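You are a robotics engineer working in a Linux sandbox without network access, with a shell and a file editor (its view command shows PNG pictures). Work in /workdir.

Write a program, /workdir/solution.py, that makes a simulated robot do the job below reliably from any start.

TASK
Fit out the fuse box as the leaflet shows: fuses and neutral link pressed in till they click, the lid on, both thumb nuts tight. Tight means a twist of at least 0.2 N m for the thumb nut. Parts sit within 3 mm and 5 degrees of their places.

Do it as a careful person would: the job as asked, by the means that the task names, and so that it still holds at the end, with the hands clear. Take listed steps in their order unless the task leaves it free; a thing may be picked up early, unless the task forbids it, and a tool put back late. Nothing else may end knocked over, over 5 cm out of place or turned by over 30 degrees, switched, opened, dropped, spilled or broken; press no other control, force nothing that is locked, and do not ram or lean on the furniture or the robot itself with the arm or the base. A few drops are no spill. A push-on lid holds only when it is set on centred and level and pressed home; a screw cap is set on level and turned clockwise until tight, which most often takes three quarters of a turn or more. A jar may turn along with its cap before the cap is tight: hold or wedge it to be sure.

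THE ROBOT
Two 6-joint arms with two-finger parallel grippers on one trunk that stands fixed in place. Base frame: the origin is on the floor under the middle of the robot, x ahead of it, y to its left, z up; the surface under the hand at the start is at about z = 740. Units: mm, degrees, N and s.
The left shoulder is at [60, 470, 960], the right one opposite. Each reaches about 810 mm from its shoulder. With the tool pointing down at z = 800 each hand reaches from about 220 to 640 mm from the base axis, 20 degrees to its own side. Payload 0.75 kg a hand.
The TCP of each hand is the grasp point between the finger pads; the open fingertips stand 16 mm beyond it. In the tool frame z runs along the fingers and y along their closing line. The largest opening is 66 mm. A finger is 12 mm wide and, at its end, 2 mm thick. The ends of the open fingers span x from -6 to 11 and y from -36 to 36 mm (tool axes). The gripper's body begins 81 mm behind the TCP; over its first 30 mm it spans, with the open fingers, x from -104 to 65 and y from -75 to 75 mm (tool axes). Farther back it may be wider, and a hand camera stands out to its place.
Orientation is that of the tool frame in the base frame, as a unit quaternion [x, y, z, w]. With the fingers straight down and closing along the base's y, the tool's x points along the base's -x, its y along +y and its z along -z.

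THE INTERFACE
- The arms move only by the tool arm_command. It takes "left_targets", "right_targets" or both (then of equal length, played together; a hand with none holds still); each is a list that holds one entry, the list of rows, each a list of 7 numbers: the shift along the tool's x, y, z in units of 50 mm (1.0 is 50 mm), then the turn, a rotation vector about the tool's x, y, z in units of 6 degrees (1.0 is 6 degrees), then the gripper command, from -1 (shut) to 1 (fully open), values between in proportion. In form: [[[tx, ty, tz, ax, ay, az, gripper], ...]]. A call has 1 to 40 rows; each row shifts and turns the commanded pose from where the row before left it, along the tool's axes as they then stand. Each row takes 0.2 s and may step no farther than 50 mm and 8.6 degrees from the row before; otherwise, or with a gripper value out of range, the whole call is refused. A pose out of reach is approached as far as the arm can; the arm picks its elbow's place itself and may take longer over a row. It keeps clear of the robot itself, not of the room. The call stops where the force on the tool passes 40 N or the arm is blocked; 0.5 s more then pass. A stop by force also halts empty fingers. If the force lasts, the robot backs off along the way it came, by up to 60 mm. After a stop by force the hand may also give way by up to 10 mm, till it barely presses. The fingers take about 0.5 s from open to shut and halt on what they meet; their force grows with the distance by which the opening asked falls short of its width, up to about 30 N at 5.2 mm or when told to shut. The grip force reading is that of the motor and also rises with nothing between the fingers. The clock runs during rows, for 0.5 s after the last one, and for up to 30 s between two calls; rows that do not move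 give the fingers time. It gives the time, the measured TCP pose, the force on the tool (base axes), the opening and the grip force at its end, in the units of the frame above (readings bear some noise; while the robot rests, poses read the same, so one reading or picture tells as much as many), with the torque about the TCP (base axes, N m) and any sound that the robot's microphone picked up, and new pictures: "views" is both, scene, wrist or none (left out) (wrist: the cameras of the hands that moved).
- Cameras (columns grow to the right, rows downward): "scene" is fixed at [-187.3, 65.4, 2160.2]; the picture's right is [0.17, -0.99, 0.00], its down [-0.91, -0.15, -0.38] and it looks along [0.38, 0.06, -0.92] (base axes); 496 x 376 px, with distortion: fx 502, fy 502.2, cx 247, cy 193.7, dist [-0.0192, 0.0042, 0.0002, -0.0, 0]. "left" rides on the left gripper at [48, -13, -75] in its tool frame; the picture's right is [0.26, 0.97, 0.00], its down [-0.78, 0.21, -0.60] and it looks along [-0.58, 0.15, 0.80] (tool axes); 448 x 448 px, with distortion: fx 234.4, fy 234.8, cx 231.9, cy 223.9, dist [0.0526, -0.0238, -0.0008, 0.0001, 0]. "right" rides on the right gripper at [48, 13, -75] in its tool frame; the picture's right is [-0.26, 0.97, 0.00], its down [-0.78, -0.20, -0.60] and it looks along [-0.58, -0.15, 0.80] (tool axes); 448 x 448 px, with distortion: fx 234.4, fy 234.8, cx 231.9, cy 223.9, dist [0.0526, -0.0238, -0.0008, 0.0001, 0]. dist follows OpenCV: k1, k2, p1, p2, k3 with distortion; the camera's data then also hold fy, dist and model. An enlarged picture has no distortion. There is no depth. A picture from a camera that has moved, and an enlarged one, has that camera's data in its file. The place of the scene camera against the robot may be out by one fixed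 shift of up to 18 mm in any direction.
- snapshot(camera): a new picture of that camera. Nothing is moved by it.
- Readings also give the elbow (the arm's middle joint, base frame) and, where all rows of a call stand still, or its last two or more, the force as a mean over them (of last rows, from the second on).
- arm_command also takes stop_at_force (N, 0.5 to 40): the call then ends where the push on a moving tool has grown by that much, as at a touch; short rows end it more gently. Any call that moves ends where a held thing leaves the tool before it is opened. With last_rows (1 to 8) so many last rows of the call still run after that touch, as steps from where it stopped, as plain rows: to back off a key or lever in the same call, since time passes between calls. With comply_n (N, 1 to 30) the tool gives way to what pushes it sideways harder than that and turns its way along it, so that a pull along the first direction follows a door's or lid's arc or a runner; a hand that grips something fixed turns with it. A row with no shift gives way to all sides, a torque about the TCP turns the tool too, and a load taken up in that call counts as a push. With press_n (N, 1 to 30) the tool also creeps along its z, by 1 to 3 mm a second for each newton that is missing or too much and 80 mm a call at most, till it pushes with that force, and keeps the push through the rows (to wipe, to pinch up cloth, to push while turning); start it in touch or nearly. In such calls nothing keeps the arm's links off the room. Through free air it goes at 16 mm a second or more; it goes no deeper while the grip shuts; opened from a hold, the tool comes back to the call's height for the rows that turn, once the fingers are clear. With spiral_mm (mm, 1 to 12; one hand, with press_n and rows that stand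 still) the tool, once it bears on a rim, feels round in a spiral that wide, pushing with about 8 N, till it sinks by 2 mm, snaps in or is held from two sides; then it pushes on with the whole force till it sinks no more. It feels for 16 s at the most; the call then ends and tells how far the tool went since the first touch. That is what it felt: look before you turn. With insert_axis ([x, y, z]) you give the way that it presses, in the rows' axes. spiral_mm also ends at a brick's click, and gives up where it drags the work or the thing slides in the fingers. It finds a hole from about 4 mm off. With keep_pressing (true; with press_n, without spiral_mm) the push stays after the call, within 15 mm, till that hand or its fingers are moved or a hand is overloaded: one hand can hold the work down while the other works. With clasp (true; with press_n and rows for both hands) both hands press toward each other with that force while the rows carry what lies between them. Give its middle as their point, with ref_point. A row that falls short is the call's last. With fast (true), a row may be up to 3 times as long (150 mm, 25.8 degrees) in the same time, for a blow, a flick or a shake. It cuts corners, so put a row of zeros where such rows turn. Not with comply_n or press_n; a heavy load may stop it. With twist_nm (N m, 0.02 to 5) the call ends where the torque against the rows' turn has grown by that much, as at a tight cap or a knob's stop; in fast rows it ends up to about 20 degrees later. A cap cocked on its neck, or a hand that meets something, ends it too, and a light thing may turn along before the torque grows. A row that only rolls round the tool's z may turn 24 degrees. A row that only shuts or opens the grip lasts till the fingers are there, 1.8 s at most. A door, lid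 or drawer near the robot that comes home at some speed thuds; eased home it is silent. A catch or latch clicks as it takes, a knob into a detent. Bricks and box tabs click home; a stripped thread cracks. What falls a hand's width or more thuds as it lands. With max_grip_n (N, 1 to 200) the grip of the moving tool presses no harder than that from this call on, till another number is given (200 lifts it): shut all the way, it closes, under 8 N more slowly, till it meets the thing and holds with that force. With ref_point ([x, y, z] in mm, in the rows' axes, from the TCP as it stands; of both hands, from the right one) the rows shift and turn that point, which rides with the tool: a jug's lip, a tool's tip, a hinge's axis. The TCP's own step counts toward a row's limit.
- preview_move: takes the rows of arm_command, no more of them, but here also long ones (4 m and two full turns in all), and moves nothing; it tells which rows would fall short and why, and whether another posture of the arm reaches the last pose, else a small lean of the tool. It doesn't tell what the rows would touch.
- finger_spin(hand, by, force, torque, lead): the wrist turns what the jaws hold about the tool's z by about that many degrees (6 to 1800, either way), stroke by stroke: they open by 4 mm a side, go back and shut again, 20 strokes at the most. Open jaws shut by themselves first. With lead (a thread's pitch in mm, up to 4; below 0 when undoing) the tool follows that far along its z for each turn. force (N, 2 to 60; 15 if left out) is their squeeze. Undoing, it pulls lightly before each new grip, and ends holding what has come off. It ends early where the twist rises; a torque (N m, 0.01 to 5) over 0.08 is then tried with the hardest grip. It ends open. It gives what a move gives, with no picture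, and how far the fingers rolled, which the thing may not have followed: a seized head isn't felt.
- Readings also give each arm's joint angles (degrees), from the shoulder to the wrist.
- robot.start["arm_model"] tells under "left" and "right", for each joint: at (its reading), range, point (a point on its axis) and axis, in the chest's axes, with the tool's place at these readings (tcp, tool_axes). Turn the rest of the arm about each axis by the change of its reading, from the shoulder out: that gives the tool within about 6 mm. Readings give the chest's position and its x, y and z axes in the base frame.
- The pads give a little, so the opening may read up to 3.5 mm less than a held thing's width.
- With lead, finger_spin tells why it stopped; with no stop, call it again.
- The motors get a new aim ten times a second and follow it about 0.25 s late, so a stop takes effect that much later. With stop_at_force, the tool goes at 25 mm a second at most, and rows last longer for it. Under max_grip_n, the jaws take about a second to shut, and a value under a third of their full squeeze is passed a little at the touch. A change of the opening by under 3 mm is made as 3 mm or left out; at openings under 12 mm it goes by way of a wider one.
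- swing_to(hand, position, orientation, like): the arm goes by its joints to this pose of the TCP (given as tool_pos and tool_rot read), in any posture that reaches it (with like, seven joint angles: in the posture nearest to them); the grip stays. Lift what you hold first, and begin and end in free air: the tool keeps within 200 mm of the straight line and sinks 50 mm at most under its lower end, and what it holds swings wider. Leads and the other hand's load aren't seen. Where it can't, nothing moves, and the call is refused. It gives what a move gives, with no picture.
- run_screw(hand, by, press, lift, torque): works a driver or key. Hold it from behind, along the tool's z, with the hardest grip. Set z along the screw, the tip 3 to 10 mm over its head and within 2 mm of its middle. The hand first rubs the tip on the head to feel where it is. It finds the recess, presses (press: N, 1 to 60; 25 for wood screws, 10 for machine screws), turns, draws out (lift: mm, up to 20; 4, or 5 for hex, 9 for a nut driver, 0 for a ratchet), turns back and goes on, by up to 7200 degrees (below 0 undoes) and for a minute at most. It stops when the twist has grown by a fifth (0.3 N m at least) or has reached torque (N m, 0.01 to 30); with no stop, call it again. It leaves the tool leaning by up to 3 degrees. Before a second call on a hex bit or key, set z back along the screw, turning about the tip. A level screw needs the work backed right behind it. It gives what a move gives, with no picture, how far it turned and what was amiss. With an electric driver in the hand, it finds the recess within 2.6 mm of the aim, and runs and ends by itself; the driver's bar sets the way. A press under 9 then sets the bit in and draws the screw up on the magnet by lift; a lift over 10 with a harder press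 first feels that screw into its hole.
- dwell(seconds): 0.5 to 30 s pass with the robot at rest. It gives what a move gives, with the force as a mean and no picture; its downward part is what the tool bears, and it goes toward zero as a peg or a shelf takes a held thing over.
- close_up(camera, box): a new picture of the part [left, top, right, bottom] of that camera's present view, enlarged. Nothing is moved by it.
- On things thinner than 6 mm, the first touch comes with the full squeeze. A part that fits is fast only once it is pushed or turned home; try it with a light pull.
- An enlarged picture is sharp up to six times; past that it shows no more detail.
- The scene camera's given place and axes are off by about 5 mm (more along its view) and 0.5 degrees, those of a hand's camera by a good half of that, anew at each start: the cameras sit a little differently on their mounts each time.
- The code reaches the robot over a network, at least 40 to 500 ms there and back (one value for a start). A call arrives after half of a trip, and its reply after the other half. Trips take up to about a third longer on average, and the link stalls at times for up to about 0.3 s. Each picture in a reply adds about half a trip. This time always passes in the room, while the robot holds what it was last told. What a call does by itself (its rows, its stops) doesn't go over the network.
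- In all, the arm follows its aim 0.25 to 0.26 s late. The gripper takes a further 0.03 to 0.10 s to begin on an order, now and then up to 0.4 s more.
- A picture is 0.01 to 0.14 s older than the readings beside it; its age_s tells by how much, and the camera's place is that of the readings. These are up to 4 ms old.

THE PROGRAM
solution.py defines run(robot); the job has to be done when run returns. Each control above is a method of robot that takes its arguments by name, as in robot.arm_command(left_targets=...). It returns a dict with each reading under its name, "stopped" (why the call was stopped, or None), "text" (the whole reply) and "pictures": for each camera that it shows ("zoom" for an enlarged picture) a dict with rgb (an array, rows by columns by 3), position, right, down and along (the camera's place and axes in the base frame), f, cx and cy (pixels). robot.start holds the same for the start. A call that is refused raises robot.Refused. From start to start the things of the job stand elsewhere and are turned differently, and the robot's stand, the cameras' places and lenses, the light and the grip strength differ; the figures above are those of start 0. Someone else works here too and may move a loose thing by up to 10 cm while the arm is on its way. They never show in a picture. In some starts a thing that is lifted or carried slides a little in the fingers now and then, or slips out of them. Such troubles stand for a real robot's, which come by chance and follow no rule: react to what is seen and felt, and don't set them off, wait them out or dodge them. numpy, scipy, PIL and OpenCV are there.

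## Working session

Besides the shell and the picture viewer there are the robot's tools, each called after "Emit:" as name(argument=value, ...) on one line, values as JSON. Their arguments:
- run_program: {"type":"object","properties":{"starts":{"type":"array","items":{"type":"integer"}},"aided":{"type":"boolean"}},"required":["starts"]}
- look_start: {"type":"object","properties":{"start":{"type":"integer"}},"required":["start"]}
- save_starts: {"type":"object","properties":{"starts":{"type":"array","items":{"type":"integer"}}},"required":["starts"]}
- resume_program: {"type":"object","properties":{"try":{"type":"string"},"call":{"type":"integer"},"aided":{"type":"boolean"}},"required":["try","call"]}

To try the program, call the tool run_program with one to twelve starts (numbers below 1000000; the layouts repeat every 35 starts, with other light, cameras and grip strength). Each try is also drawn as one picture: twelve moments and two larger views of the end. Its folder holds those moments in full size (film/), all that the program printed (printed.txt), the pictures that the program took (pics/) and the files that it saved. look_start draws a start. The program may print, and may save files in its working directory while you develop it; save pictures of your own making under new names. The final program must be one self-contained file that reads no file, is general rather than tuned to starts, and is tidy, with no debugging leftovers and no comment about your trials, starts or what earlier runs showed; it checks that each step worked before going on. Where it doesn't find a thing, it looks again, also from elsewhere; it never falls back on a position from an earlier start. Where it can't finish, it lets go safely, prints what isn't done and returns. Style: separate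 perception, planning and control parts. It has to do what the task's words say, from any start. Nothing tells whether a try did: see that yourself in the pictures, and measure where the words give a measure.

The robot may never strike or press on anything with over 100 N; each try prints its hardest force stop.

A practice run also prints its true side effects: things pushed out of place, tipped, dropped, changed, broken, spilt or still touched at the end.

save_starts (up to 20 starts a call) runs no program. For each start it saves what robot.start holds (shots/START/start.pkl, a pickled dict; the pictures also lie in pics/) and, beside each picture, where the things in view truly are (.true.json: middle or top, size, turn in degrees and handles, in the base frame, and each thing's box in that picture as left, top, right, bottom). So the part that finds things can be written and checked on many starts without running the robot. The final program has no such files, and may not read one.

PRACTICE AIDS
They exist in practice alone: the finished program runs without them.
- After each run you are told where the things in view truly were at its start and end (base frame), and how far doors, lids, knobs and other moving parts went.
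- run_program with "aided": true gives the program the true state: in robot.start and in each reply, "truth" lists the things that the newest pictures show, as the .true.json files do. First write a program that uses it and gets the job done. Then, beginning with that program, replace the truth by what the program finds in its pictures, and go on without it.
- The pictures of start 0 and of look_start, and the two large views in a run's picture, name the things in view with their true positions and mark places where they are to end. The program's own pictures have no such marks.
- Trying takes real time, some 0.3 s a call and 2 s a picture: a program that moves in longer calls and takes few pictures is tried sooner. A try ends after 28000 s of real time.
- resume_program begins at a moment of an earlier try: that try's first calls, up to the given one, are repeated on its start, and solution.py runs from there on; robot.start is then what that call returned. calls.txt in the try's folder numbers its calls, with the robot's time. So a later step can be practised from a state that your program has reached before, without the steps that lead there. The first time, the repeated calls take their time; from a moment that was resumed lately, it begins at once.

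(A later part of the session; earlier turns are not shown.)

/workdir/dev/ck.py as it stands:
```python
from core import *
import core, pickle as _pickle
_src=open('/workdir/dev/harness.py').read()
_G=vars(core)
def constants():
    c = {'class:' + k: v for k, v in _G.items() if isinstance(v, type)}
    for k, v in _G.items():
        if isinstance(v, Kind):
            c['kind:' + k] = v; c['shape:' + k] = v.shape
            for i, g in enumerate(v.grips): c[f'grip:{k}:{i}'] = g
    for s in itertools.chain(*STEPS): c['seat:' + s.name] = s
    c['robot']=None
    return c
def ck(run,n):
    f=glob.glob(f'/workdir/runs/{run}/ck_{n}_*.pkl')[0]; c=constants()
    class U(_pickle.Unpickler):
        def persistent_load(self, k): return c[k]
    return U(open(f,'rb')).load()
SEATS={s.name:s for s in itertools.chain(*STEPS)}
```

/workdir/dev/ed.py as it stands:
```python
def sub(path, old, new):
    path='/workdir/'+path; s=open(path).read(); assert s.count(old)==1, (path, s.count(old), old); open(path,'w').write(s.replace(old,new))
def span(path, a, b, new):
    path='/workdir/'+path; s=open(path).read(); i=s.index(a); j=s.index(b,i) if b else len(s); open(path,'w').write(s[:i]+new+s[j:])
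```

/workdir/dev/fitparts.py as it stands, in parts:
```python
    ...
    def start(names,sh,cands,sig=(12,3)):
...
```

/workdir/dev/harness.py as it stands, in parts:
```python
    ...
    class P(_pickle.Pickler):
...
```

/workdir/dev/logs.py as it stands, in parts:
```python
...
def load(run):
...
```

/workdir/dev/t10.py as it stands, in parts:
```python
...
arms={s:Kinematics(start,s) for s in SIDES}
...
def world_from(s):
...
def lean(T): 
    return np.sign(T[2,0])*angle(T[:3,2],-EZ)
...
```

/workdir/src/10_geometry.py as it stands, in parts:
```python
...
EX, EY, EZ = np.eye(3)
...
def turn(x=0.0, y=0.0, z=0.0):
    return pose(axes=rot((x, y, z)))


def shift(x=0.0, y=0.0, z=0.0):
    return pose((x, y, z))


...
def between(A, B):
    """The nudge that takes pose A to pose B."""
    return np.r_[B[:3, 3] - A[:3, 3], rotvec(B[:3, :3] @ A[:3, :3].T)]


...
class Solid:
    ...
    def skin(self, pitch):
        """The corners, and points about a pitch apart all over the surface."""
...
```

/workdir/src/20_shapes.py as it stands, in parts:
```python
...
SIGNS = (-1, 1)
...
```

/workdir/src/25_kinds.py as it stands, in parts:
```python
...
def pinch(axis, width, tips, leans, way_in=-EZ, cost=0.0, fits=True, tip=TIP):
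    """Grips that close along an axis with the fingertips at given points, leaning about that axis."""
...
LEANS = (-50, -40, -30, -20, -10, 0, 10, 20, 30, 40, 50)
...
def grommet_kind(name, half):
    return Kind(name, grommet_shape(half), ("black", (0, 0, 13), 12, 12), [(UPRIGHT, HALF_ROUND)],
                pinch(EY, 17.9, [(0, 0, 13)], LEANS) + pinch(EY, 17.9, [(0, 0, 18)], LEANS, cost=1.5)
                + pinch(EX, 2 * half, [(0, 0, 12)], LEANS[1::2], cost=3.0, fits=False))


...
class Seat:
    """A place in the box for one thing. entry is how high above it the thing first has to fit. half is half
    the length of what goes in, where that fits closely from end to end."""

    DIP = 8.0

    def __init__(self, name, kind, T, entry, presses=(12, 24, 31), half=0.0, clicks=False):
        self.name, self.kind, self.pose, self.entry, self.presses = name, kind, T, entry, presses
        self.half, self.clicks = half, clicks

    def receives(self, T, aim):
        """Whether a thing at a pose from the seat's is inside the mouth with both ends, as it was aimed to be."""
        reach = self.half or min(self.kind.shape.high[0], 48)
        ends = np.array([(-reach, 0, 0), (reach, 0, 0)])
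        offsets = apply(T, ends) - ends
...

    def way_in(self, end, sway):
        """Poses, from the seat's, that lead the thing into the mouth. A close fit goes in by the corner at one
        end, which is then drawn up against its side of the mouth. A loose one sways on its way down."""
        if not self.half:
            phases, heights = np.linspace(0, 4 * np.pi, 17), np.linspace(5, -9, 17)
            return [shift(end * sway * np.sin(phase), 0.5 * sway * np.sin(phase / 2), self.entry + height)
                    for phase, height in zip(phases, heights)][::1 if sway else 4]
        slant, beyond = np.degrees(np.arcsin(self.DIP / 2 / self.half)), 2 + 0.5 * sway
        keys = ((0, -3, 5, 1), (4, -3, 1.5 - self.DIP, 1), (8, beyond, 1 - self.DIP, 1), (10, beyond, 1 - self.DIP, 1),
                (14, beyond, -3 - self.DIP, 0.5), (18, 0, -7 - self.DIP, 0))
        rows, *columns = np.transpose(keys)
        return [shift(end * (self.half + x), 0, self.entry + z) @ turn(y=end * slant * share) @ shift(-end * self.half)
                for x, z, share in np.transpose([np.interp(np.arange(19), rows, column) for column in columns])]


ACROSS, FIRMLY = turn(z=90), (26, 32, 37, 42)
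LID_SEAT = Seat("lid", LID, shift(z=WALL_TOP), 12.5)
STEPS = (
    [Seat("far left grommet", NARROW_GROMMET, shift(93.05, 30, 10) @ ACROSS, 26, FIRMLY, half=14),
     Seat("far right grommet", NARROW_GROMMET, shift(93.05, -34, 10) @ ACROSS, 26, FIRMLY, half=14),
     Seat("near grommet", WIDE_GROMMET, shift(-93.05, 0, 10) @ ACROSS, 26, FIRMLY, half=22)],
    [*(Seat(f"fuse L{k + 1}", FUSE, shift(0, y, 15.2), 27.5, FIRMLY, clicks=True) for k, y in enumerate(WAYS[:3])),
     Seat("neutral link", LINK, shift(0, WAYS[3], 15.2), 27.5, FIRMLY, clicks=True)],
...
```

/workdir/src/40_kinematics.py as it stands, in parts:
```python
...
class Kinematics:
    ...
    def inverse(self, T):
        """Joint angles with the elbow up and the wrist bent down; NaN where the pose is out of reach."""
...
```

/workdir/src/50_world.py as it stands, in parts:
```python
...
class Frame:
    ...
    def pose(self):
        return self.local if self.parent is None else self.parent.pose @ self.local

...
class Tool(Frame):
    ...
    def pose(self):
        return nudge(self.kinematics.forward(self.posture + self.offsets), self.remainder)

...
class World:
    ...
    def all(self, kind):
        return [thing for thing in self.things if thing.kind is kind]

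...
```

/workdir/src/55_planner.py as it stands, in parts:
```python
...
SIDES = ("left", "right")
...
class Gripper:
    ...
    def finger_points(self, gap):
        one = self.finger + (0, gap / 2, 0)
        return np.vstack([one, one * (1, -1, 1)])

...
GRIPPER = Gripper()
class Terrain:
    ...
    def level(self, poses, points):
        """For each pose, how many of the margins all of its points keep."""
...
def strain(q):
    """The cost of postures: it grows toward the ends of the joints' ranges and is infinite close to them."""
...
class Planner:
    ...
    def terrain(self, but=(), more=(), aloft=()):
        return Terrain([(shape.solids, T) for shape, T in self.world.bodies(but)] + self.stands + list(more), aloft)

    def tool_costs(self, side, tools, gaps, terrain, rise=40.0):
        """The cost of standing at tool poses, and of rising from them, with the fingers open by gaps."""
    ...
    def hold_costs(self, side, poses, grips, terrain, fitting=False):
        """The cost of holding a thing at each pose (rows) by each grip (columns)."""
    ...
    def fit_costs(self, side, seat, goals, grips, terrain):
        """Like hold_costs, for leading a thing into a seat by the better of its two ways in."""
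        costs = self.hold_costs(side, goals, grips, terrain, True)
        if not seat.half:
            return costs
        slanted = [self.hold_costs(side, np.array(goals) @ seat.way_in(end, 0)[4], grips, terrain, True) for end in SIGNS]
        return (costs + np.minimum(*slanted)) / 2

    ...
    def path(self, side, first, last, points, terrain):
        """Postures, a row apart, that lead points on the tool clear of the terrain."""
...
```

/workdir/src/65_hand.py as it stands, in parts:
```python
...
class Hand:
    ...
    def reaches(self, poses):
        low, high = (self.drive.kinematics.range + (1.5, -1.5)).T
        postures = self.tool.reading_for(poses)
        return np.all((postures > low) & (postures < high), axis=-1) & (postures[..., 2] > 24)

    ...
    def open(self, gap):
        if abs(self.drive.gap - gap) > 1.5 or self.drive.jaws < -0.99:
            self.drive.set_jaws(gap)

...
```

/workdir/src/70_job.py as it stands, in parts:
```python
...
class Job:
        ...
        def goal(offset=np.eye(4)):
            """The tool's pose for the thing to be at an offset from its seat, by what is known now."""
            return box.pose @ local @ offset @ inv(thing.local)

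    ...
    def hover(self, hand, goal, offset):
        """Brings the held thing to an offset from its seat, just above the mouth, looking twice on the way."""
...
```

```bash
cd /workdir && sed -n 260,500p src/70_job.py
```

```text
            clicks = hand.drive.clicks
            self.enter(hand, seat, goal, miss)
            self.press(hand, seat, goal, miss, clicks)
            self.release(hand, hand.grip.to_leave, box)
            thing.doubt(spread(0.7, 1.0))
            self.withdraw(hand)
            seen = self.look(hand, thing, IN_SEAT)
            print(seat.name, seen, np.round(between(np.eye(4), miss()), 1))
            if not seat.clicks and (seen is False or not seat.holds(miss())):
                if seen is False and thing.kind is not PARTITION:
                    self.lose(thing)
                raise Trouble(f"the {thing.kind.name} doesn't sit in its place")
        thing.seat = seat

    def hover(self, hand, goal, offset):
        """Brings the held thing to an offset from its seat, just above the mouth, looking twice on the way."""
        self.go_above(hand, shift(z=15) @ goal(offset))
        self.check_load(hand)
        hand.settle(shift(z=max(hand.above(goal(offset)), 8)) @ goal(offset), 4.0)
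        if not hand.lower(shift(z=1) @ goal(offset), 30.0):
            raise Trouble(f"something is in the way of the {hand.load.kind.name}")
        self.check_load(hand)
        hand.settle(goal(offset), 1.2)

    def enter(self, hand, seat, goal, miss):
        """Leads the held thing into the mouth of its seat, more boldly each time that it meets the rim."""
        thing = hand.load
        terrain, costs = self.planner.terrain([thing]), {}
        for end in SIGNS:
            tools = np.array([goal(T) for T in seat.way_in(end, 0)[::4]])
            each = self.planner.tool_costs(hand.side, tools, np.full(len(tools), hand.drive.gap), terrain, 0)
            costs[end] = np.minimum(each, 60).mean() + 100 * (not hand.reaches(tools).all())
        ends = sorted(SIGNS, key=costs.get)
        for attempt in range(5):
            way = seat.way_in(ends[attempt % 2 if costs[ends[1]] < costs[ends[0]] + 5 else 0], 0.9 * attempt)
            self.hover(hand, goal, way[0])
            hand.trace([goal(T) for T in way[1:]], np.zeros((len(way) - 1, 3)))
            if self.check_load(hand) and seat.receives(miss(), way[-1]):
                return
            hand.line(shift(z=max(seat.entry + 12 - miss()[2, 3], 8)) @ hand.pose, push=0)
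        raise Trouble(f"the {thing.kind.name} didn't enter")

    def press(self, hand, seat, goal, miss, clicks):
        """Slides the held thing down its seat and presses it home, harder if need be."""
        for _ in range(2):
            if hand.above(goal()) > 4 or np.linalg.norm(between(hand.pose, goal())[:2]) > 1.2:
                hand.line(goal(shift(z=min(3, hand.above(goal())))), 3.0, 0)
        hand.line(goal(shift(z=-1)), 2.0, 4.0, 3)
        for force in seat.presses:
            with contextlib.suppress(Trouble):
                hand.line(hand.pose, push=force, least=6)
            hand.ease()
            self.check_load(hand)
            print(seat.name, "held", force, np.round(between(np.eye(4), miss()), 1), hand.drive.clicks - clicks)
            if hand.drive.clicks > clicks if seat.clicks else seat.holds(miss(), 0.65):
                return
            hand.line(goal(shift(z=miss()[2, 3] - 1)), push=4.0, least=3)
        hand.ease()
        if not seat.holds(miss(), 0.4 if seat.clicks else 1.5):
            raise Trouble(f"the {hand.load.kind.name} didn't go home")

    def catch_thread(self, hand, seat, goal):
        """Sets the held nut on its stud and gives it a first turn, after which it has to resist a pull."""
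        for _ in range(4):
            self.hover(hand, goal, shift(z=seat.entry + 4))
            hand.line(goal(shift(z=seat.entry - 4)), 2.0, 2.0)
            hand.roll(hand.roll_room(), twist_nm=TIGHT / 2)
            low = hand.pose
            hand.line(low, push=-9.0, least=4)
            if hand.above(low) < 3.5:
                return hand.line(low, push=0, least=3)
            hand.line(shift(z=12) @ hand.pose, push=0)
        raise Trouble("the thumb nut didn't catch on its thread")

    def regrip(self, hand, seat, squeeze):
        """Rolls the open fingers back round a nut on its stud, keeping them centred, and shuts them again."""
        T = self.world.box.pose @ seat.pose @ ROUND_NUT
        hand.open(NUT_GAP)
        hand.settle(T @ turn(z=heading(inv(T) @ hand.pose)), 2.5, 3)
        if not hand.roll(hand.roll_room() - 2 * ROLL_LIMIT, twist_nm=0.5):
            raise Trouble("something is in the way of the fingers round the thumb nut")
        hand.settle(T @ turn(z=heading(inv(T) @ hand.pose)), 1.2, 3)
        if abs(hand.shut(squeeze) - NUT_WIDTH + 1.5) > 3.5:
            raise Trouble("the fingers didn't close on the thumb nut")

    def screw_down(self, hand, seat):
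        """Runs a nut down with a light grip, which slips when it is home, and tightens it with a firm one."""
        for _ in range(16):
            self.regrip(hand, seat, 12.0)
            if not hand.roll(hand.roll_room(), 12.0, twist_nm=0.1):
                self.regrip(hand, seat, FULL_SQUEEZE)
                for step in range(8):
                    hand.roll(6.0, 3.5)
                    if hand.drive.twist > (TIGHT if step < 6 else 0.8 * TIGHT):
                        return
        raise Trouble("the thumb nut doesn't get tight")

    def tighten(self, nut):
        """Screws a nut that has caught on its stud all the way down."""
        seat, T = nut.seat, self.world.box.pose @ nut.seat.pose @ ROUND_NUT
        hand = min(self.hands.values(), key=lambda h: (h.parked, np.linalg.norm(h.drive.kinematics.shoulder - T[:3, 3])))
        if hand.parked:
            hand.open(NUT_GAP)
            self.go_above(hand, shift(z=30) @ T @ turn(z=hand.roll_room(T) - 2 * ROLL_LIMIT))
            if not self.look(hand, nut, IN_SEAT):
                self.lose(nut)
                raise Trouble("the thumb nut has come off")
        self.screw_down(hand, seat)
        hand.open(NUT_GAP)
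        nut.put(self.world.box, seat.pose, spread(1.0, 1.0))
        self.withdraw(hand)
        seen = self.look(hand, nut, IN_SEAT)
        print(seat.name, seen, np.round(between(seat.pose, nut.local), 1))

    @staticmethod
    def lose(thing):
        thing.known, thing.seat = False, None
        thing.ride(None)

    def recover(self):
        """Gets the hands free after a step went wrong, and takes stock."""
        for hand in self.hands.values():
            if hand.parked:
                continue
            if hand.load and not hand.holds():
                self.lose(hand.load)
                hand.carry(None)
            if hand.load is None and hand.drive.jaws < -0.99:
                hand.open(max(hand.drive.gap + 7, 14))
            self.withdraw(hand)
        if not self.held():
            self.survey()

    # ---- the steps

    def held(self):
        return {hand.load: (hand.side, hand.grip) for hand in self.hands.values() if hand.load}

    def choose(self, seat):
        """The first move for the thing that is easiest to bring to a seat, and that thing."""
        held = self.held()
        options = [(self.planner.next_move(thing, seat, self.planner.terrain([thing]), held.get(thing)), thing)
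                   for thing in held or self.world.all(seat.kind) if thing.known and thing.seat is None]
        options = [option for option in options if option[0]]
        if not options:
            raise Trouble(f"no way to bring a {seat.kind.name} to its seat")
        return min(options, key=lambda option: option[0].cost)

    def carry(self, seat, move, thing):
        hand = self.hands[move.side]
        if hand.load is None:
            self.take(hand, thing, move.grip)
        if hand.load is None:
            return
        if move.final:
            self.fit(hand, seat, move.target)
        elif move.onward:
            self.hand_over(hand, move)
        else:
            self.put_down(hand, move.target)

    def advance(self, seat):
        """Makes the next move toward filling a seat. Tells whether it is done."""
        for thing in self.world.things:
            if thing.seat is seat:
                if thing.kind is NUT:
                    self.tighten(thing)
                return True
        self.carry(seat, *self.choose(seat))
        return False

    def ready_nuts(self):
        """Moves a nut that the lid would be in the way of. Tells whether there was none."""
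        world, planner = self.world, self.planner
        lidded = [(LID.shape.solids, world.box.pose @ LID_SEAT.pose)]
        for nut, seat in zip(world.all(NUT), STEPS[-1]):
            if nut.known and self.held().keys() <= {nut}:
                later = planner.terrain([nut, *world.all(LID)], lidded)
                early = planner.next_move(nut, seat, planner.terrain([nut]), self.held().get(nut), later)
                late = planner.next_move(nut, seat, later)
                if early and not early.final and (self.held() or late is None or early.cost < late.cost - 3):
                    self.carry(seat, early, nut)
                    return False
        return True

    def persist(self, name, step):
        """Repeats a step until it is done, and recovers from trouble in between. Tells whether it got done."""
        setbacks = 0
        for _ in range(16):
            try:
                if self.upset:
                    self.recover()
                self.upset = False
                if step():
                    return True
            except Trouble as trouble:
                print(f"{name}: {trouble}")
                setbacks, self.upset = setbacks + 1, True
                if setbacks > 5:
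                    break
        return False

    def get_ready(self):
        """Finds the things and tunes both hands to the pictures."""
        self.survey()
        if not (self.world.rack.known and self.world.box.known):
            raise Trouble("the fuse box or the rack isn't to be seen")
        self.calibrate(self.hands["right"], self.world.rack, 2)
        self.calibrate(self.hands["left"], self.world.box, 3)
        return True

    def let_go(self):
        """Puts down whatever is still held and takes the hands away."""
        for thing, (side, grip) in self.held().items():
            self.put_down(self.hands[side], self.planner.resting_place(side, thing, grip))
        for hand in self.hands.values():
            self.park(hand)
        return True

    def work(self):
        seats = list(itertools.chain(*STEPS))
        if self.world.table is not None or self.persist("getting ready", self.get_ready):
            for seat in seats:
                if seat in self.done:
                    continue
                if seat is LID_SEAT:
                    self.persist("thumb nuts", self.ready_nuts)
                if not self.persist(seat.name, lambda: self.advance(seat)):
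                    break
                self.done.append(seat)
        self.persist("letting go", self.let_go)
        left = [seat.name for seat in seats if seat not in self.done]
        print("Not done: " + ", ".join(left) if left else "The fuse box is fitted out.")


def run(robot):
    Job(robot).work()
```

```bash
cd /workdir && cat dev/t21.py; echo ------; cat dev/t10.py; echo -----; cat dev/dry.py; echo ----; cat dev/harness.py
```

```text
from ck import *
from t10 import lean
for n in (55,73):
    job=ck('020_start5',n); W=job.world; P=job.planner; seat=SEATS['far right grommet']
    print('box',W.box.pose[:3,3],between(np.eye(4),W.box.pose)[3:], 'leaflet',W.things[0].pose[:3,3])
    t=[t for t in W.all(NARROW_GROMMET) if t.seat is None][0]; ter=P.terrain([t]); grips=t.kind.grips
    goals=[W.box.pose@seat.pose@tw for tw in t.kind.twins]
    for i,g in enumerate(grips):
        if not g.fits: continue
        row=[]
        for off in [np.eye(4)]+[seat.way_in(e,0)[4] for e in SIGNS]:
            T=goals[0]@off@g.pose; q=P.arms['left'].inverse(T)
            row.append(f"{strain(q):4.1f} r{np.isfinite(P.arms['left'].inverse(shift(z=40)@T)[2]):d} b{ter.level(T,GRIPPER.body)[0]} f{ter.level(T,GRIPPER.finger_points(g.to_leave))[0]} q{q[1]:.0f},{q[2]:.0f}")
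        if 'nan' not in row[0]: print(i,f'{lean(goals[0]@g.pose):4.0f}',g.cost,' | '.join(row))
------
from core import *
import time
start=load('007_start0')[0][3]
arms={s:Kinematics(start,s) for s in SIDES}
KN={k.name:k for g in SEARCH_ORDER for k in g}
def world_from(s):
    W=World(); items=[]
    if os.path.exists(f'/workdir/tmp/found{s}.pkl'):
        items=pickle.load(open(f'/workdir/tmp/found{s}.pkl','rb')); b=items[2][1]
        off=np.array([23+50*round((b[0,3]-28)/50),50*round((b[1,3]-5)/50)])-b[:2,3]
        items=[(n,shift(*off)@T) for n,T in items]
    else:
        tr={}
        for f in glob.glob(f'/workdir/shots/{s}/pics/*.true.json'):
            for t in json.load(open(f))['things']: tr[t['name'],tuple(t['centre'])]=t
        P=np.array([t['centre'] for t in tr.values() if t['name']=='partition']).mean(0)
        items=[('rack',shift(P[0],P[1],740)),('fuse box',shift(P[0]-90,50*round((P[1]+237)/50),740))]
        for t in tr.values():
            n=t['name']; c=t['centre']
            if n=='partition': continue
            n={'box lid':'lid','blade fuse':'fuse','terminal cover':'green cover' if c[1]>200 else 'yellow cover'}.get(n,n)
            k=KN[n]; R=turn(z=t['yaw']+(90 if n in('lid','leaflet','fuse','neutral link') else 0))@k.rests[1 if t['tilt']>45 else 0][0]
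            m=apply(R,k.shape.centre if n!='leaflet' else (96,0,0))
            items.append((n,shift(c[0]-m[0],c[1]-m[1],740)@R))
    for n,T in items:
        th=[t for t in W.all(KN[n]) if not t.known][0]; th.put(None,th.kind.settled(T),spread(1,1)); th.known=True
    for p,y in zip(W.all(PARTITION),RACK_SLOTS): p.put(W.rack,shift(0,y,6),spread(1,1)); p.known=True
    W.table=np.array([(180,-400),(900,-400),(900,760),(180,760)],np.float32)
    return W
def lean(T): 
    return np.sign(T[2,0])*angle(T[:3,2],-EZ)
if __name__=='__main__':
  for s in map(int,sys.argv[1:]):
    W=world_from(s); P=Planner(W,arms); t0=time.time(); out=[]; n=0
    for seat in sum(STEPS,[]):
        cands=[t for t in W.all(seat.kind) if t.known and t.seat is None]
        if not cands: out.append(seat.name[:9]+':none'); continue
        opts=[(P.next_move(t,seat,P.terrain([t])),t) for t in cands[:1]]
        m,t=opts[0]
        if seat.kind is NUT: m=P.next_move(t,seat,P.terrain([t]+W.all(LID)),later=P.terrain([t]))
        pass; txt=seat.name.replace('grommet','g').replace('partition','p').replace('thumb ','').replace('neutral ','').replace(' cover','')+':'
        held=None
        while m is not None:
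            n+=1; txt+=f"{m.side[0].upper()}{m.cost:.0f}({lean(t.pose@m.grip.pose):.0f},{lean(m.target@m.grip.pose):.0f})"
            t.put(None,m.target,spread(1,1))
            if m.final: break
            held=(SIDES[m.side=='left'],m.onward) if m.onward else None
            txt+='^' if held else '>'
            m=P.next_move(t,seat,P.terrain([t]),held)
        if m is None: txt+='FAIL'
        t.put(W.box,seat.pose,spread(1,1)); t.seat=seat; out.append(txt)
    print(s,'box y %.0f'%W.box.pose[1,3],'%.0fs'%(time.time()-t0),n,'moves',' '.join(out),flush=True)
-----
"""Dry run: the job's logic against a crude stand-in for the robot (no physics, oracle vision). usage: dry.py [-v] [slip=P] LAYOUT..."""
import core, sys, time, traceback
from core import *
from t10 import world_from, start
VERBOSE='-v' in sys.argv
OPT={a.split('=')[0]:float(a.split('=')[1]) for a in sys.argv if '=' in a}
class S: pass
def say(*a):
    if VERBOSE: print(f'{S.calls:4d}',*a,flush=True)
def true_tool(side):
    h=S.job.hands[side]; return h.drive.kinematics.forward(h.drive.posture+S.off[side])
def true_pose(t):
    o=S.truth[t]
    return true_tool(o['hand'])@o['local'] if o['hand'] else o['pose']
def true_cam(frame):
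    for s,h in S.job.hands.items():
        if frame is h.camera: return true_tool(s)@S.mount[s]
    return S.job.world.overhead.pose
def carried(side): return [t for t,o in S.truth.items() if o['hand']==side]
def drop(t):
    T=true_pose(t); o=S.truth[t]; o['hand']=None
    T=nudge(T,np.r_[S.rng.normal(size=2)*8,0,S.rng.normal(size=3)*OPT.get('tumble',20)])
    o['pose']=t.kind.settled(T); say('   DROP',t.kind.name,o['pose'][:3,3])
def check(side,qs,touch):
    h=S.job.hands[side]; arm=h.drive.kinematics
    tools=arm.forward(np.array(qs)+S.off[side]); pts=GRIPPER.points(h.drive.gap); load=carried(side)
    sets=[('hand',pts)]+([] if touch else [(t.kind.name,apply(S.truth[t]['local'],t.kind.hull)) for t in load])
    other=S.job.other(h)
    bodies=[(t.kind.name,t.shape.solids,true_pose(t),t.shape) for t in S.truth if t not in load]
    bodies+=[('other hand',GRIPPER.solids(other.drive.gap),true_tool(other.side),None)]+[('trunk',s,T,None) for s,T in S.job.planner.stands]
    for what,P in sets:
        Pw=np.einsum('nij,kj->nki',tools[:,:3,:3],P)+tools[:,None,:3,3]; Pw=Pw.reshape(-1,3)
        if Pw[:,2].min()<TABLE_Z-1.5: S.hits.append(f'{S.stage}:{what}/table {TABLE_Z-Pw[:,2].min():.0f}'); say('   HIT',S.hits[-1])
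        for name,solids,T,shape in bodies:
            L=apply(inv(T),Pw)
            if shape is not None: L=L[np.all((L>shape.low)&(L<shape.high),axis=1)]
            if len(L):
                d=min(s.distance(L).min() for s in solids)
                if d<-1.5: S.hits.append(f'{S.stage}:{what}/{name} {-d:.0f}'); say('   HIT',S.hits[-1])
def follow(d,path,pushes=None):
    S.calls+=1; path=np.asarray(path); S.rows+=len(path)+2
    lo,hi=d.kinematics.range.T
    if (path<lo).any() or (path>hi).any(): S.hits.append(f'{S.stage}:range {np.where((path<lo).any(0)|(path>hi).any(0))[0]}'); say('   HIT',S.hits[-1])
    check(d.side,np.vstack([path,(path[1:]+path[:-1])/2]),pushes is not None or S.stage in('lower','withdraw','press'))
    d.push=np.zeros(3) if pushes is None else np.array(pushes[-1],float)
    if not (d.push[2]>5 and S.stage=='catch_thread' or d.push[2]<-8):
        d.posture=path[-1]+S.rng.normal(size=6)*0.04
    d.tool=d.kinematics.forward(d.posture)
    if d.push[2]<-25: d.clicks+=1
    for t in carried(d.side) if S.stage=='press' else ():
        box=S.truth[S.job.world.box]['pose']; P=true_pose(t)
        G=min((box@s.pose@tw for s in sum(STEPS,[]) if s.kind is t.kind for tw in t.kind.twins),key=lambda G:np.linalg.norm(between(P,G)))
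        if np.linalg.norm(between(P,G))<4 and d.push[2]<0:
            d.posture=d.kinematics.inverse(G@inv(S.truth[t]['local']))-S.off[d.side]; d.tool=d.kinematics.forward(d.posture)
    for t in carried(d.side):
        if pushes is None and true_pose(t)[2,3]>775 and t.kind is not PARTITION and S.rng.random()<OPT.get('slip',0) and np.abs(true_pose(t)-S.truth[S.job.world.box]['pose'])[:2,3].max()>150:
            drop(t); d.gap=0.0; raise Trouble('held thing left the tool')
def roll(d,degrees,pace,**o):
    S.calls+=1; S.rows+=int(abs(degrees)/pace)+1
    if o.get('twist_nm')==0.1:
        S.strokes+=1
        if S.strokes%5==0: d.twist=0.5; return False
    d.posture=d.posture+np.r_[0,0,0,0,0,degrees*d.kinematics.sense]; d.tool=d.kinematics.forward(d.posture); return True
def set_jaws(d,gap,squeeze=FULL_SQUEEZE):
    S.calls+=1; S.rows+=5; d.jaws=float(np.clip(2*gap/FULL_GAP-1,-1,1)); T=true_tool(d.side)
    if gap>0:
        for t in carried(d.side):
            P=true_pose(t); S.truth[t].update(hand=None,pose=P)
            box=S.truth[S.job.world.box]['pose']
            if np.abs(P-box)[:2,3].max()>110: S.truth[t]['pose']=t.kind.settled(P)
        d.gap=gap; return
    opening,d.gap=d.gap,0.0
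    for t,o in S.truth.items():
        if not t.kind.grips: continue
        L=inv(T)@true_pose(t); P=apply(L,S.skin[t.kind]); P=P[(P[:,0]>-6)&(P[:,0]<12)&(P[:,2]<16)&(P[:,2]>-20)&(np.abs(P[:,1])<opening/2+2)]
        if len(P):
            if t.kind is NUT and t.seat is not None: d.gap=26.0; return
            g=min(t.kind.grips,key=lambda g:np.linalg.norm(between(inv(g.pose),L)*(1,1,1,.5,.5,.5)))
            e=between(inv(g.pose),L); say('   grip error',e)
            o.update(hand=d.side,local=nudge(inv(g.pose),e*(1,0,1,0,1,0))); d.gap=g.width-1.5; return
class Blank(View):
    def __init__(v,T,f=234.4,size=448):
        v.f=f; v.middle=np.array([231.4,223.4]); v.size=np.array([size,size]); v.pose=T
def picture(h):
    S.calls+=1; S.pics+=1; return Blank(h.camera.pose)
def match(W,view,camera,frame,shape,others,leeway=np.zeros((6,6))):
    guess,slopes=frame.seen_from(camera); own=slopes[:,frame.rows][:,:6]
    cov=2.5*slopes@W.belief.covariance@slopes.T+own@leeway@own.T+spread(0.7,0.5)
    into=inv(true_cam(camera))
    if isinstance(frame,Thing):
        cands=[into@true_pose(t)@tw for t in S.truth if t.kind is frame.kind for tw in t.kind.twins]
    else: cands=[into@true_tool([s for s,h in S.job.hands.items() if h.tool is frame][0])]
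    m=[between(guess,T)@np.linalg.solve(cov,between(guess,T)) for T in cands]; T=cands[int(np.argmin(m))]
    if getattr(frame,'kind',None) is NUT: T=T@turn(z=heading(inv(T)@guess))
    ok=min(m)<25 or getattr(frame,'kind',None) is NUT and np.linalg.norm(between(guess,T)[:3])<20
    others=[(o,inv(camera.pose)@P) for o,P in others]
    o=Outline(view,shape,T if ok else guess,others,200)
    if len(o)<8 or not ok: return Fit(guess,len(o),0.15)
    J=o.jacobian(T)
    S.seen.append((getattr(getattr(frame,'kind',None),'name','fingers'),len(o)))
    return Fit(T,len(o),0.8,J.T@J*min(0.5,60/len(o)),np.zeros(6))
def find_all(W,camera):
    used=[]
    for th in W.things:
        if th.known:
            k=min((t for t in S.truth if t.kind is th.kind),key=lambda t:np.linalg.norm((true_pose(t)-th.pose)[:3,3]))
            if np.linalg.norm((true_pose(k)-th.pose)[:3,3])<25: used.append(k)
            elif th.parent is None: th.known=False
    for th in W.things:
        if not th.known and th.kind is not PARTITION:
            for k in S.truth:
                if k.kind is th.kind and k not in used and not S.truth[k]['hand']:
                    used.append(k); W.spot(th,camera,inv(camera.pose)@nudge(true_pose(k),np.r_[S.bias+S.rng.normal(size=3)*(.7,.7,0),0,0,S.rng.normal()*1.5])); break
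def survey(job):
    W=job.world
    for h in job.hands.values(): job.park(h)
    S.calls+=12; S.pics+=12
    if W.table is None: W.overhead.put(None,pose((-187,65,2160),np.c_[-EY,-EX,-EZ]),spread(12,0.5))
    find_all(W,W.overhead); W.table=S.table
def recognise(W,view,camera,thing,hands,fit):
    if fit.support>SURE: return False
    for k in S.truth:
        if k.kind is thing.kind and np.linalg.norm((true_pose(k)-thing.pose)[:2,3])<90 and not any(o is not thing and o.known and np.linalg.norm((o.pose-true_pose(k))[:3,3])<15 for o in W.things):
            W.spot(thing,camera,inv(true_cam(camera))@true_pose(k)); return True
    return False
def synced(fn):
    def w(d,*a,**k):
        try: return fn(d,*a,**k)
        finally: S.job.hands[d.side].tool.read(d.posture)
    return w
follow,roll,set_jaws=map(synced,(follow,roll,set_jaws))
Drive.follow,Drive.roll,Drive.set_jaws,Hand.picture,World.match,Job.survey,World.recognise=follow,roll,set_jaws,picture,match,survey,recognise
def staged(cls,n):
    fn=getattr(cls,n)
    def w(*a,**k):
        old=S.stage; S.stage=n; S.depth+=1
        if n not in('lower','withdraw','go_above','park'): say(' '*S.depth+n,*[getattr(x,'side',None) or getattr(x,'name',None) or getattr(getattr(x,'kind',None),'name','') for x in a[1:]])
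        if n in('take','hand_over','survey'): S.count[n]=S.count.get(n,0)+1
        try: return fn(*a,**k)
        finally: S.stage=old; S.depth-=1
    setattr(cls,n,w)
for n in 'take put_down hand_over enter press catch_thread screw_down tighten withdraw park go_above watch calibrate recover survey let_go'.split():
    if hasattr(Job,n): staged(Job,n)
staged(Hand,'lower')
def _print(*a):
    if ':' in a[0]: S.notes.append(a[0])
    say(*a)
core.print=_print
class Robot:
    Refused=KeyError
    start=dict(start,pictures={k:pic(v) if not isinstance(v['rgb'],np.ndarray) or v['rgb'].ndim<3 else v for k,v in start['pictures'].items()})
S.skin={}
for s in [int(a) for a in sys.argv[1:] if a.isdigit()]:
    t0=time.time(); S.rng=np.random.default_rng(s+int(OPT.get('seed',0))*100); W0=world_from(s)
    S.job=job=Job(Robot); S.calls=S.pics=S.rows=S.depth=S.strokes=0; S.hits=[]; S.notes=[]; S.seen=[]; S.stage=''; S.count={}; S.table=W0.table
    S.off={k:S.rng.normal(size=6)*(.4,.6,.8,1,2,1) for k in SIDES}; S.bias=S.rng.normal(size=3)*(6,6,0)
    S.mount={k:nudge(h.mount,S.rng.normal(size=6)*(2,2,2,.3,.3,.3)) for k,h in job.hands.items()}
    S.truth={t:dict(pose=o.pose,hand=None) for t,o in zip(job.world.things,W0.things) if o.known}
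    for t in S.truth:
        if t.kind.grips and t.kind not in S.skin: S.skin[t.kind]=np.vstack([so.skin(3) for so in t.shape.solids])
    try: job.work()
    except Exception: traceback.print_exc()
    print(s,'box',W0.box.pose[:2,3],f'{time.time()-t0:.0f}s calls {S.calls} pics {S.pics} rows {S.rows}',S.count,'done',len(job.done),'\n   notes',S.notes,'\n   hits',list(dict.fromkeys(S.hits)),flush=True)
----

# ---------------------------------------------------------------- development harness
import time as _time, glob as _glob, traceback as _tb, json as _json, os as _os
np.set_printoptions(precision=1, suppress=True, linewidth=170)
_G = globals()
def _constants():
    c = {'class:' + k: v for k, v in _G.items() if isinstance(v, type) and v.__module__ == Job.__module__}
    for k, v in _G.items():
        if isinstance(v, Kind):
            c['kind:' + k] = v; c['shape:' + k] = v.shape
            for i, g in enumerate(v.grips): c[f'grip:{k}:{i}'] = g
    for s in itertools.chain(*STEPS): c['seat:' + s.name] = s
    return c
def _save(job, path):
    ids = {id(v): k for k, v in _constants().items()}; ids[id(job.robot)] = 'robot'
    class P(_pickle.Pickler):
        def persistent_id(self, o): return ids.get(id(o))
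    for h in job.hands.values(): h.drive.reply = {k: v for k, v in h.drive.reply.items() if k != 'pictures'}
    with open(path, 'wb') as f: P(f).dump(job)
def _load(path, robot):
    c = _constants(); c['robot'] = robot
    class U(_pickle.Unpickler):
        def persistent_load(self, k): return c[k]
    with open(path, 'rb') as f: return U(f).load()
_S = dict(robot=None, log=None, t0=0, job=None)
def _say(*a):
    print(f"{_S['robot'].n:4d} {_time.time() - _S['t0']:5.0f}s", *a, file=_S['log'], flush=True)
def _wrap(cls, name, before=None, after=None):
    if not hasattr(cls, name): return
    fn = getattr(cls, name)
    def w(*a, **k):
        if before: before(*a, **k)
        r = fn(*a, **k)
        if after: after(r, *a, **k)
        return r
    setattr(cls, name, w)
def _name(world, frame):
    return f'{frame.kind.name}#{world.things.index(frame)}' if isinstance(frame, Thing) else 'fingers'
def _after_match(fit, world, view, camera, frame, shape, others, leeway=None, *a, **k):
    if fit.count < 8: return
    guess = frame.seen_from(camera)[0]; d = between(guess, fit.pose); R = camera.pose[:3, :3]
    _S['robot'].note('match', name=_name(world, frame), guess=guess, fit=fit.pose, support=fit.support, count=fit.count, camera=camera.pose,
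                     things=[(t.kind.name, t.pose) for t in world.things if t.known], tools={s: (h.pose, h.drive.gap) for s, h in _S['job'].hands.items()})
    _say(f"      see{'+' if leeway is not None else ' '} {_name(world, frame):18s} sup {fit.support:.2f} n {fit.count:3d} d", np.r_[R @ d[:3], R @ d[3:]])
def _ck(job, *a, **k):
    r = _S['robot']
    r.dwell(seconds=0.5)
    _save(job, f"ck_{r.n}_{r.clock:.1f}.pkl")
def _lean(T): return int(round(np.sign(T[2, 0]) * angle(T[:3, 2], -EZ)))
def _after_follow(r, hand, path, push=None):
    push = None if push is None else push[-1]
    d = hand.drive; e = between(d.kinematics.forward(path[-1]), d.tool); rep = d.reply
    snd = [l for l in rep['text'].split('\n') if any(w in l.lower() for w in ('sound', 'click', 'thud', 'crack', 'hear'))]
    _say(f"    {hand.side[0]} rows {len(path):2d} at", hand.pose[:3, 3], 'miss', e, 'F', np.array(rep[hand.side + '_force']), f'gap {d.gap:.1f}', '' if push is None else f'push {push}', snd or '')
_wrap(World, 'match', after=_after_match)
_wrap(Hand, 'follow', after=_after_follow)
_wrap(Hand, 'roll', after=lambda r, h, deg, *a, **k: _say(f'    roll {deg:.0f}', r, 'at', h.pose[:3, 3], f'q6 {h.drive.posture[5]:.1f} T {h.drive.twist:.2f} gap {h.drive.gap}', h.drive.reply[h.side + '_force'], h.drive.reply['stopped'], h.drive.reply.get('heard'), [(t['centre'], t['yaw']) for t in h.drive.reply.get('truth', []) if 'nut' in t['name'] and t['centre'][2] > 800]))
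_wrap(Hand, 'shut', after=lambda r, h, *a: _say('   shut', r, h.drive.reply[h.side + '_gripper_force']))
for _n in ('choose', 'survey', 'fit', 'hand_over', 'screw_on'): _wrap(Job, _n, before=_ck if _n in ('choose',) else None)
for _n in ('survey', 'calibrate', 'put_down', 'hand_over', 'withdraw', 'park', 'recover', 'catch_thread', 'screw_down', 'enter', 'press', 'hover', 'inspect', 'release', 'tighten', 'let_go', 'ready_nuts'):
    _wrap(Job, _n, before=(lambda n: lambda job, *a, **k: _say('  ' + n, *[x.side for x in a if isinstance(x, Hand)]))(_n))
_wrap(Job, 'take', before=lambda job, hand, thing, grip: _say('TAKE', hand.side, _name(job.world, thing), apply(thing.pose, thing.shape.centre), 'width', grip.width, 'lean', _lean(thing.pose @ grip.pose), 'q', hand.tool.reading_for(thing.pose @ grip.pose)))
_wrap(Job, 'fit', before=lambda job, hand, seat, target: _say('FIT', hand.side, seat.name, 'lean', _lean(target @ hand.grip.pose), 'q', hand.tool.reading_for(target @ hand.grip.pose), 'offsets', hand.tool.offsets))
_wrap(Trouble, '__init__', before=lambda e, *a: _say('TROUBLE', *a))
def run(robot):
    robot = _Rec(robot); _S.update(robot=robot, log=open('dev.txt', 'w'), t0=_time.time())
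    try:
        if robot.start['clock'] > 1:
            f = sorted(_glob.glob(f"/workdir/runs/*/ck_*_{robot.start['clock']:.1f}.pkl"))
            cfg = _json.load(open('/workdir/dev/cfg.json')) if _os.path.exists('/workdir/dev/cfg.json') else {}
            f = f[-1] if f else cfg['ck']
            job = _load(f, robot); robot.n = int(f.split('ck_')[1].split('_')[0]); _say('resumed', f)
        else:
            job = Job(robot)
        _S['job'] = job
        cfg = _json.load(open('/workdir/dev/cfg.json')) if _os.path.exists('/workdir/dev/cfg.json') else {}
        _st = _os.getcwd().split('start')[-1]
        only = cfg.get('only', {}).get(_st)
        if only: job.done = [s for s in itertools.chain(*STEPS) if not any(o in s.name for o in only)]
        if cfg.get('script'): exec(open(cfg['script']).read(), dict(_G, job=job, robot=robot))
        else: job.work()
    except Exception:
        _say(_tb.format_exc()); print(_tb.format_exc()[-600:])
    print('calls', robot.n, 'real %.0f s' % (_time.time() - _S['t0']), 'cpu %.0f s' % _time.process_time())
```

```bash
cd /workdir/dev && cat > t22.py <<'E'
from t10 import *
s=int(sys.argv[1]); W=world_from(s); P=Planner(W,arms); SE={x.name:x for x in sum(STEPS,[])}; seat=SE[sys.argv[2]]
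print('box',W.box.pose[:3,3],between(np.eye(4),W.box.pose)[3:], 'leaflet',W.things[0].pose[:3,3])
t=[t for t in W.all(seat.kind) if t.seat is None][0]; ter=P.terrain([t]); grips=t.kind.grips
goals=[W.box.pose@seat.pose@tw for tw in t.kind.twins]
parts=[so.skin(10) for so in GRIPPER.BODY]
for side in SIDES:
  for i,g in enumerate(grips):
    if not g.fits: continue
    row=[]
    for off in [np.eye(4)]+[seat.way_in(e,0)[4] for e in SIGNS]:
        T=goals[0]@off@g.pose; q=P.arms[side].inverse(T)
        row.append(f"{strain(q):4.1f} r{np.isfinite(P.arms[side].inverse(shift(z=40)@T)[2]):d} b{''.join(str(ter.level(T,p)[0]) for p in parts)} f{ter.level(T,GRIPPER.finger_points(g.to_leave))[0]} q{q[1]:.0f},{q[2]:.0f}")
    if 'nan' not in row[0]: print(side[0],i,f'{lean(goals[0]@g.pose):4.0f}',g.cost,' | '.join(row))
E
OMP_NUM_THREADS=1 python3 t22.py 5 'far right grommet'
```

```text
box [473. 100. 740.] [0. 0. 0.] leaflet [633.13  94.98 740.  ]
l 15   20 0.0  inf r1 b5515 f2 q72,24 |  inf r0 b5555 f4 qnan,nan |  3.1 r1 b5505 f4 q61,49
l 16  -30 0.0  7.4 r1 b5455 f2 q66,39 |  inf r0 b5555 f4 qnan,nan |  2.3 r1 b5055 f4 q60,54
l 17   30 0.0  6.5 r1 b5505 f2 q65,42 |  inf r0 b5555 f4 qnan,nan |  2.2 r1 b5505 f4 q60,55
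l 18  -40 0.0  4.2 r1 b5254 f2 q63,49 |  inf r1 b5555 f4 q69,26 |  2.5 r1 b4044 f4 q61,58
l 19   40 0.0  4.0 r1 b5504 f2 q63,50 |  inf r1 b5535 f4 q67,31 |  2.7 r1 b3504 f4 q61,59
l 20  -50 0.0  3.7 r1 b4031 f2 q63,55 |  4.8 r1 b5455 f4 q62,43 |  3.9 r1 b2003 f3 q64,60
l 21   50 0.0  3.7 r1 b4501 f2 q63,55 |  4.2 r1 b5505 f4 q62,45 |  4.3 r1 b2503 f2 q64,60
l 37   20 1.5  inf r1 b5515 f3 q72,23 |  inf r0 b5555 f4 qnan,nan |  2.8 r1 b5515 f4 q60,49
l 38  -30 1.5  7.1 r1 b5455 f2 q65,39 |  inf r0 b5555 f4 qnan,nan |  2.0 r1 b5055 f4 q59,55
l 39   30 1.5  6.2 r1 b5505 f2 q64,42 |  inf r0 b5555 f4 qnan,nan |  1.9 r1 b5505 f4 q59,56
l 40  -40 1.5  3.9 r1 b5255 f2 q62,49 |  inf r1 b5555 f4 q69,25 |  2.2 r1 b4054 f4 q60,59
l 41   40 1.5  3.7 r1 b5505 f2 q62,50 |  inf r1 b5545 f4 q67,30 |  2.3 r1 b4504 f4 q61,59
l 42  -50 1.5  3.3 r1 b5043 f2 q62,55 |  4.8 r1 b5555 f4 q62,42 |  3.5 r1 b2004 f4 q63,60
l 43   50 1.5  3.4 r1 b4502 f2 q63,56 |  4.1 r1 b5515 f4 q61,44 |  3.8 r1 b1504 f3 q64,60
```

```bash
cd /workdir && cat > tmp/e.py <<'E'
import sys; sys.path.insert(0,'dev')
from ed import *
span('src/25_kinds.py','    def way_in(self, end, sway):','ACROSS, FIRMLY','''    def way_in(self, lead, sway):
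        """Poses, from the seat's, that lead the thing into the mouth. A close fit goes in by the corner at one
        end, which is then drawn up against its side of the mouth; lead is that end and how far it dips.
        A loose fit sways on its way down."""
        end, dip = np.sign(lead), abs(lead)
        if not self.half:
            phases, heights = np.linspace(0, 4 * np.pi, 17), np.linspace(5, -9, 17)
            return [shift(end * sway * np.sin(phase), 0.5 * sway * np.sin(phase / 2), self.entry + height)
                    for phase, height in zip(phases, heights)][::1 if sway else 4]
        slant, beyond = np.degrees(np.arcsin(dip / 2 / self.half)), 2 + 0.5 * sway
        keys = ((0, -3, 5, 1), (4, -3, 1.5 - dip, 1), (8, beyond, 1 - dip, 1), (10, beyond, 1 - dip, 1),
                (14, beyond, -3 - dip, 0.5), (18, 0, -15, 0))
        rows, *columns = np.transpose(keys)
        return [shift(end * (self.half + x), 0, self.entry + z) @ turn(y=end * slant * share) @ shift(-end * self.half)
                for x, z, share in np.transpose([np.interp(np.arange(19), rows, column) for column in columns])]


''')
sub('src/25_kinds.py','''    DIP = 8.0

''','''    LEAD_COSTS = {-8.0: 0.0, 8.0: 0.0, -5.0: 6.0, 5.0: 6.0}

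''')
sub('src/25_kinds.py','''pinch(EY, 17.9, [(0, 0, 13)], LEANS) + pinch(EY, 17.9, [(0, 0, 18)], LEANS, cost=1.5)
''','''pinch(EY, 17.9, [(0, 0, 13)], LEANS) + pinch(EY, 17.9, [(0, 0, 18)], (*LEANS, -35, 35), cost=1.5)
                + pinch(EY, 17.9, [(-7, 0, 17), (7, 0, 17)], (-42, -36, 36, 42), cost=4.0)
''')
sub('src/55_planner.py','''        """Like hold_costs, for leading a thing into a seat by the better of its two ways in."""''','''        """Like hold_costs, for leading a thing into a seat by the best of its ways in."""''')
sub('src/55_planner.py','''        slanted = [self.hold_costs(side, np.array(goals) @ seat.way_in(end, 0)[4], grips, terrain, True) for end in SIGNS]
        return (costs + np.minimum(*slanted)) / 2''','''        slanted = [self.hold_costs(side, np.array(goals) @ seat.way_in(lead, 0)[4], grips, terrain, True) + cost
                   for lead, cost in seat.LEAD_COSTS.items()]
        return (costs + np.min(slanted, axis=0)) / 2''')
span('src/70_job.py','        terrain, costs = self.planner.terrain([thing]), {}','            self.hover(hand, goal, way[0])','''        terrain, costs = self.planner.terrain([thing]), dict(seat.LEAD_COSTS)
        for lead in costs:
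            tools = np.array([goal(T) for T in seat.way_in(lead, 0)[::4]])
            each = self.planner.tool_costs(hand.side, tools, np.full(len(tools), hand.drive.gap), terrain, 0)
            costs[lead] += np.minimum(each, 60).mean() + 100 * (not hand.reaches(tools).all())
        leads = sorted(costs, key=costs.get)
        for attempt in range(5):
            way = seat.way_in(leads[attempt % 2 if costs[leads[1]] < costs[leads[0]] + 5 else 0], 0.9 * attempt)
''')
E
python3 tmp/e.py && cd dev && sed -i 's/for e in SIGNS\]:/for e in seat.LEAD_COSTS]:/' t22.py && OMP_NUM_THREADS=1 python3 t22.py 5 'far right grommet' | grep -v 'b..0' ; cd .. ; python3 - <<'E'
import pickle,glob,numpy as np
for s in range(20):
    d=pickle.load(open(f'/workdir/shots/{s}/start.pkl','rb'))
    print(s,d['chest position'],np.round(d['chest axes'][0],3),np.round(np.array(d['arm_model']['left']['point'][1])+d['chest position']))
E
```

```text
box [473. 100. 740.] [0. 0. 0.] leaflet [633.13  94.98 740.  ]
l 16  -30 0.0  7.4 r1 b5455 f2 q66,39 |  inf r0 b5555 f4 qnan,nan |  2.3 r1 b5055 f4 q60,54 |  inf r0 b5555 f4 qnan,nan |  2.9 r1 b5255 f4 q60,50
l 18  -40 0.0  4.2 r1 b5254 f2 q63,49 |  inf r1 b5555 f4 q69,26 |  2.5 r1 b4044 f4 q61,58 |  6.1 r1 b5555 f4 q63,39 |  2.2 r1 b5055 f4 q60,56
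l 37   20 1.5  inf r1 b5515 f3 q72,23 |  inf r0 b5555 f4 qnan,nan |  2.8 r1 b5515 f4 q60,49 |  inf r0 b5555 f4 qnan,nan |  4.8 r1 b5525 f4 q62,42
l 38  -30 1.5  7.1 r1 b5455 f2 q65,39 |  inf r0 b5555 f4 qnan,nan |  2.0 r1 b5055 f4 q59,55 |  inf r0 b5555 f4 qnan,nan |  2.6 r1 b5255 f4 q60,50
l 40  -40 1.5  3.9 r1 b5255 f2 q62,49 |  inf r1 b5555 f4 q69,25 |  2.2 r1 b4054 f4 q60,59 |  6.1 r1 b5555 f4 q63,39 |  2.0 r1 b5055 f4 q59,56
l 46  -35 1.5  5.0 r1 b5355 f2 q63,45 |  inf r0 b5555 f4 qnan,nan |  1.9 r1 b5055 f4 q59,57 |  inf r1 b5555 f4 q67,30 |  2.1 r1 b5155 f4 q59,53
l 52  -36 4.0  5.8 r1 b5455 f2 q64,44 |  inf r0 b5555 f4 qnan,nan |  2.3 r1 b5155 f4 q60,56 |  inf r1 b5555 f5 q68,28 |  2.5 r1 b5355 f5 q60,52
l 54  -42 4.0  4.4 r1 b5354 f2 q63,49 |  inf r1 b5555 f4 q69,26 |  2.6 r1 b5044 f4 q61,58 |  6.4 r1 b5555 f5 q64,39 |  2.3 r1 b5255 f4 q60,55
l 60  -36 4.0  4.0 r1 b5155 f3 q62,48 |  inf r0 b5555 f4 qnan,nan |  1.8 r1 b4055 f4 q59,58 |  7.3 r1 b5555 f4 q64,35 |  1.8 r1 b5055 f4 q59,55
l 62  -42 4.0  3.1 r1 b5054 f3 q61,52 |  8.3 r1 b5555 f4 q65,34 |  2.2 r1 b3034 f4 q60,60 |  4.0 r1 b5455 f4 q61,44 |  1.8 r1 b4055 f4 q59,58
0 [0.2, 0.2, 960.0] [ 1. -0.  0.] [ 60. 470. 960.]
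1 [-0.0, -0.0, 959.9] [1. 0. 0.] [ 60. 470. 960.]
2 [-0.0, 0.1, 960.0] [ 1. -0.  0.] [ 60. 470. 960.]
3 [-0.1, -0.1, 959.9] [ 1. -0.  0.] [ 60. 470. 960.]
4 [-0.0, 0.1, 960.0] [ 1. -0.  0.] [ 60. 470. 960.]
5 [0.0, 0.1, 959.9] [1. 0. 0.] [ 60. 470. 960.]
6 [-0.1, -0.0, 959.8] [ 1. -0.  0.] [ 60. 470. 960.]
7 [-0.2, 0.0, 960.2] [ 1. -0.  0.] [ 60. 470. 960.]
8 [-0.1, 0.1, 960.0] [ 1. -0.  0.] [ 60. 470. 960.]
9 [-0.0, 0.1, 960.1] [ 1. -0.  0.] [ 60. 470. 960.]
10 [-0.1, -0.0, 960.1] [ 1. -0.  0.] [ 60. 470. 960.]
11 [0.0, 0.0, 960.0] [ 1. -0.  0.] [ 60. 470. 960.]
12 [-0.0, -0.0, 960.2] [1. 0. 0.] [ 60. 470. 960.]
13 [0.1, -0.1, 960.0] [ 1. -0.  0.] [ 60. 470. 960.]
14 [-0.0, 0.1, 960.0] [ 1. -0.  0.] [ 60. 470. 960.]
15 [0.1, -0.1, 960.2] [ 1. -0.  0.] [ 60. 470. 960.]
16 [0.1, -0.0, 960.0] [1. 0. 0.] [ 60. 470. 960.]
17 [0.1, 0.0, 960.1] [ 1. -0.  0.] [ 60. 470. 960.]
18 [0.1, 0.0, 960.1] [ 1. -0.  0.] [ 60. 470. 960.]
19 [0.0, -0.1, 960.0] [ 1. -0.  0.] [ 60. 470. 960.]
```

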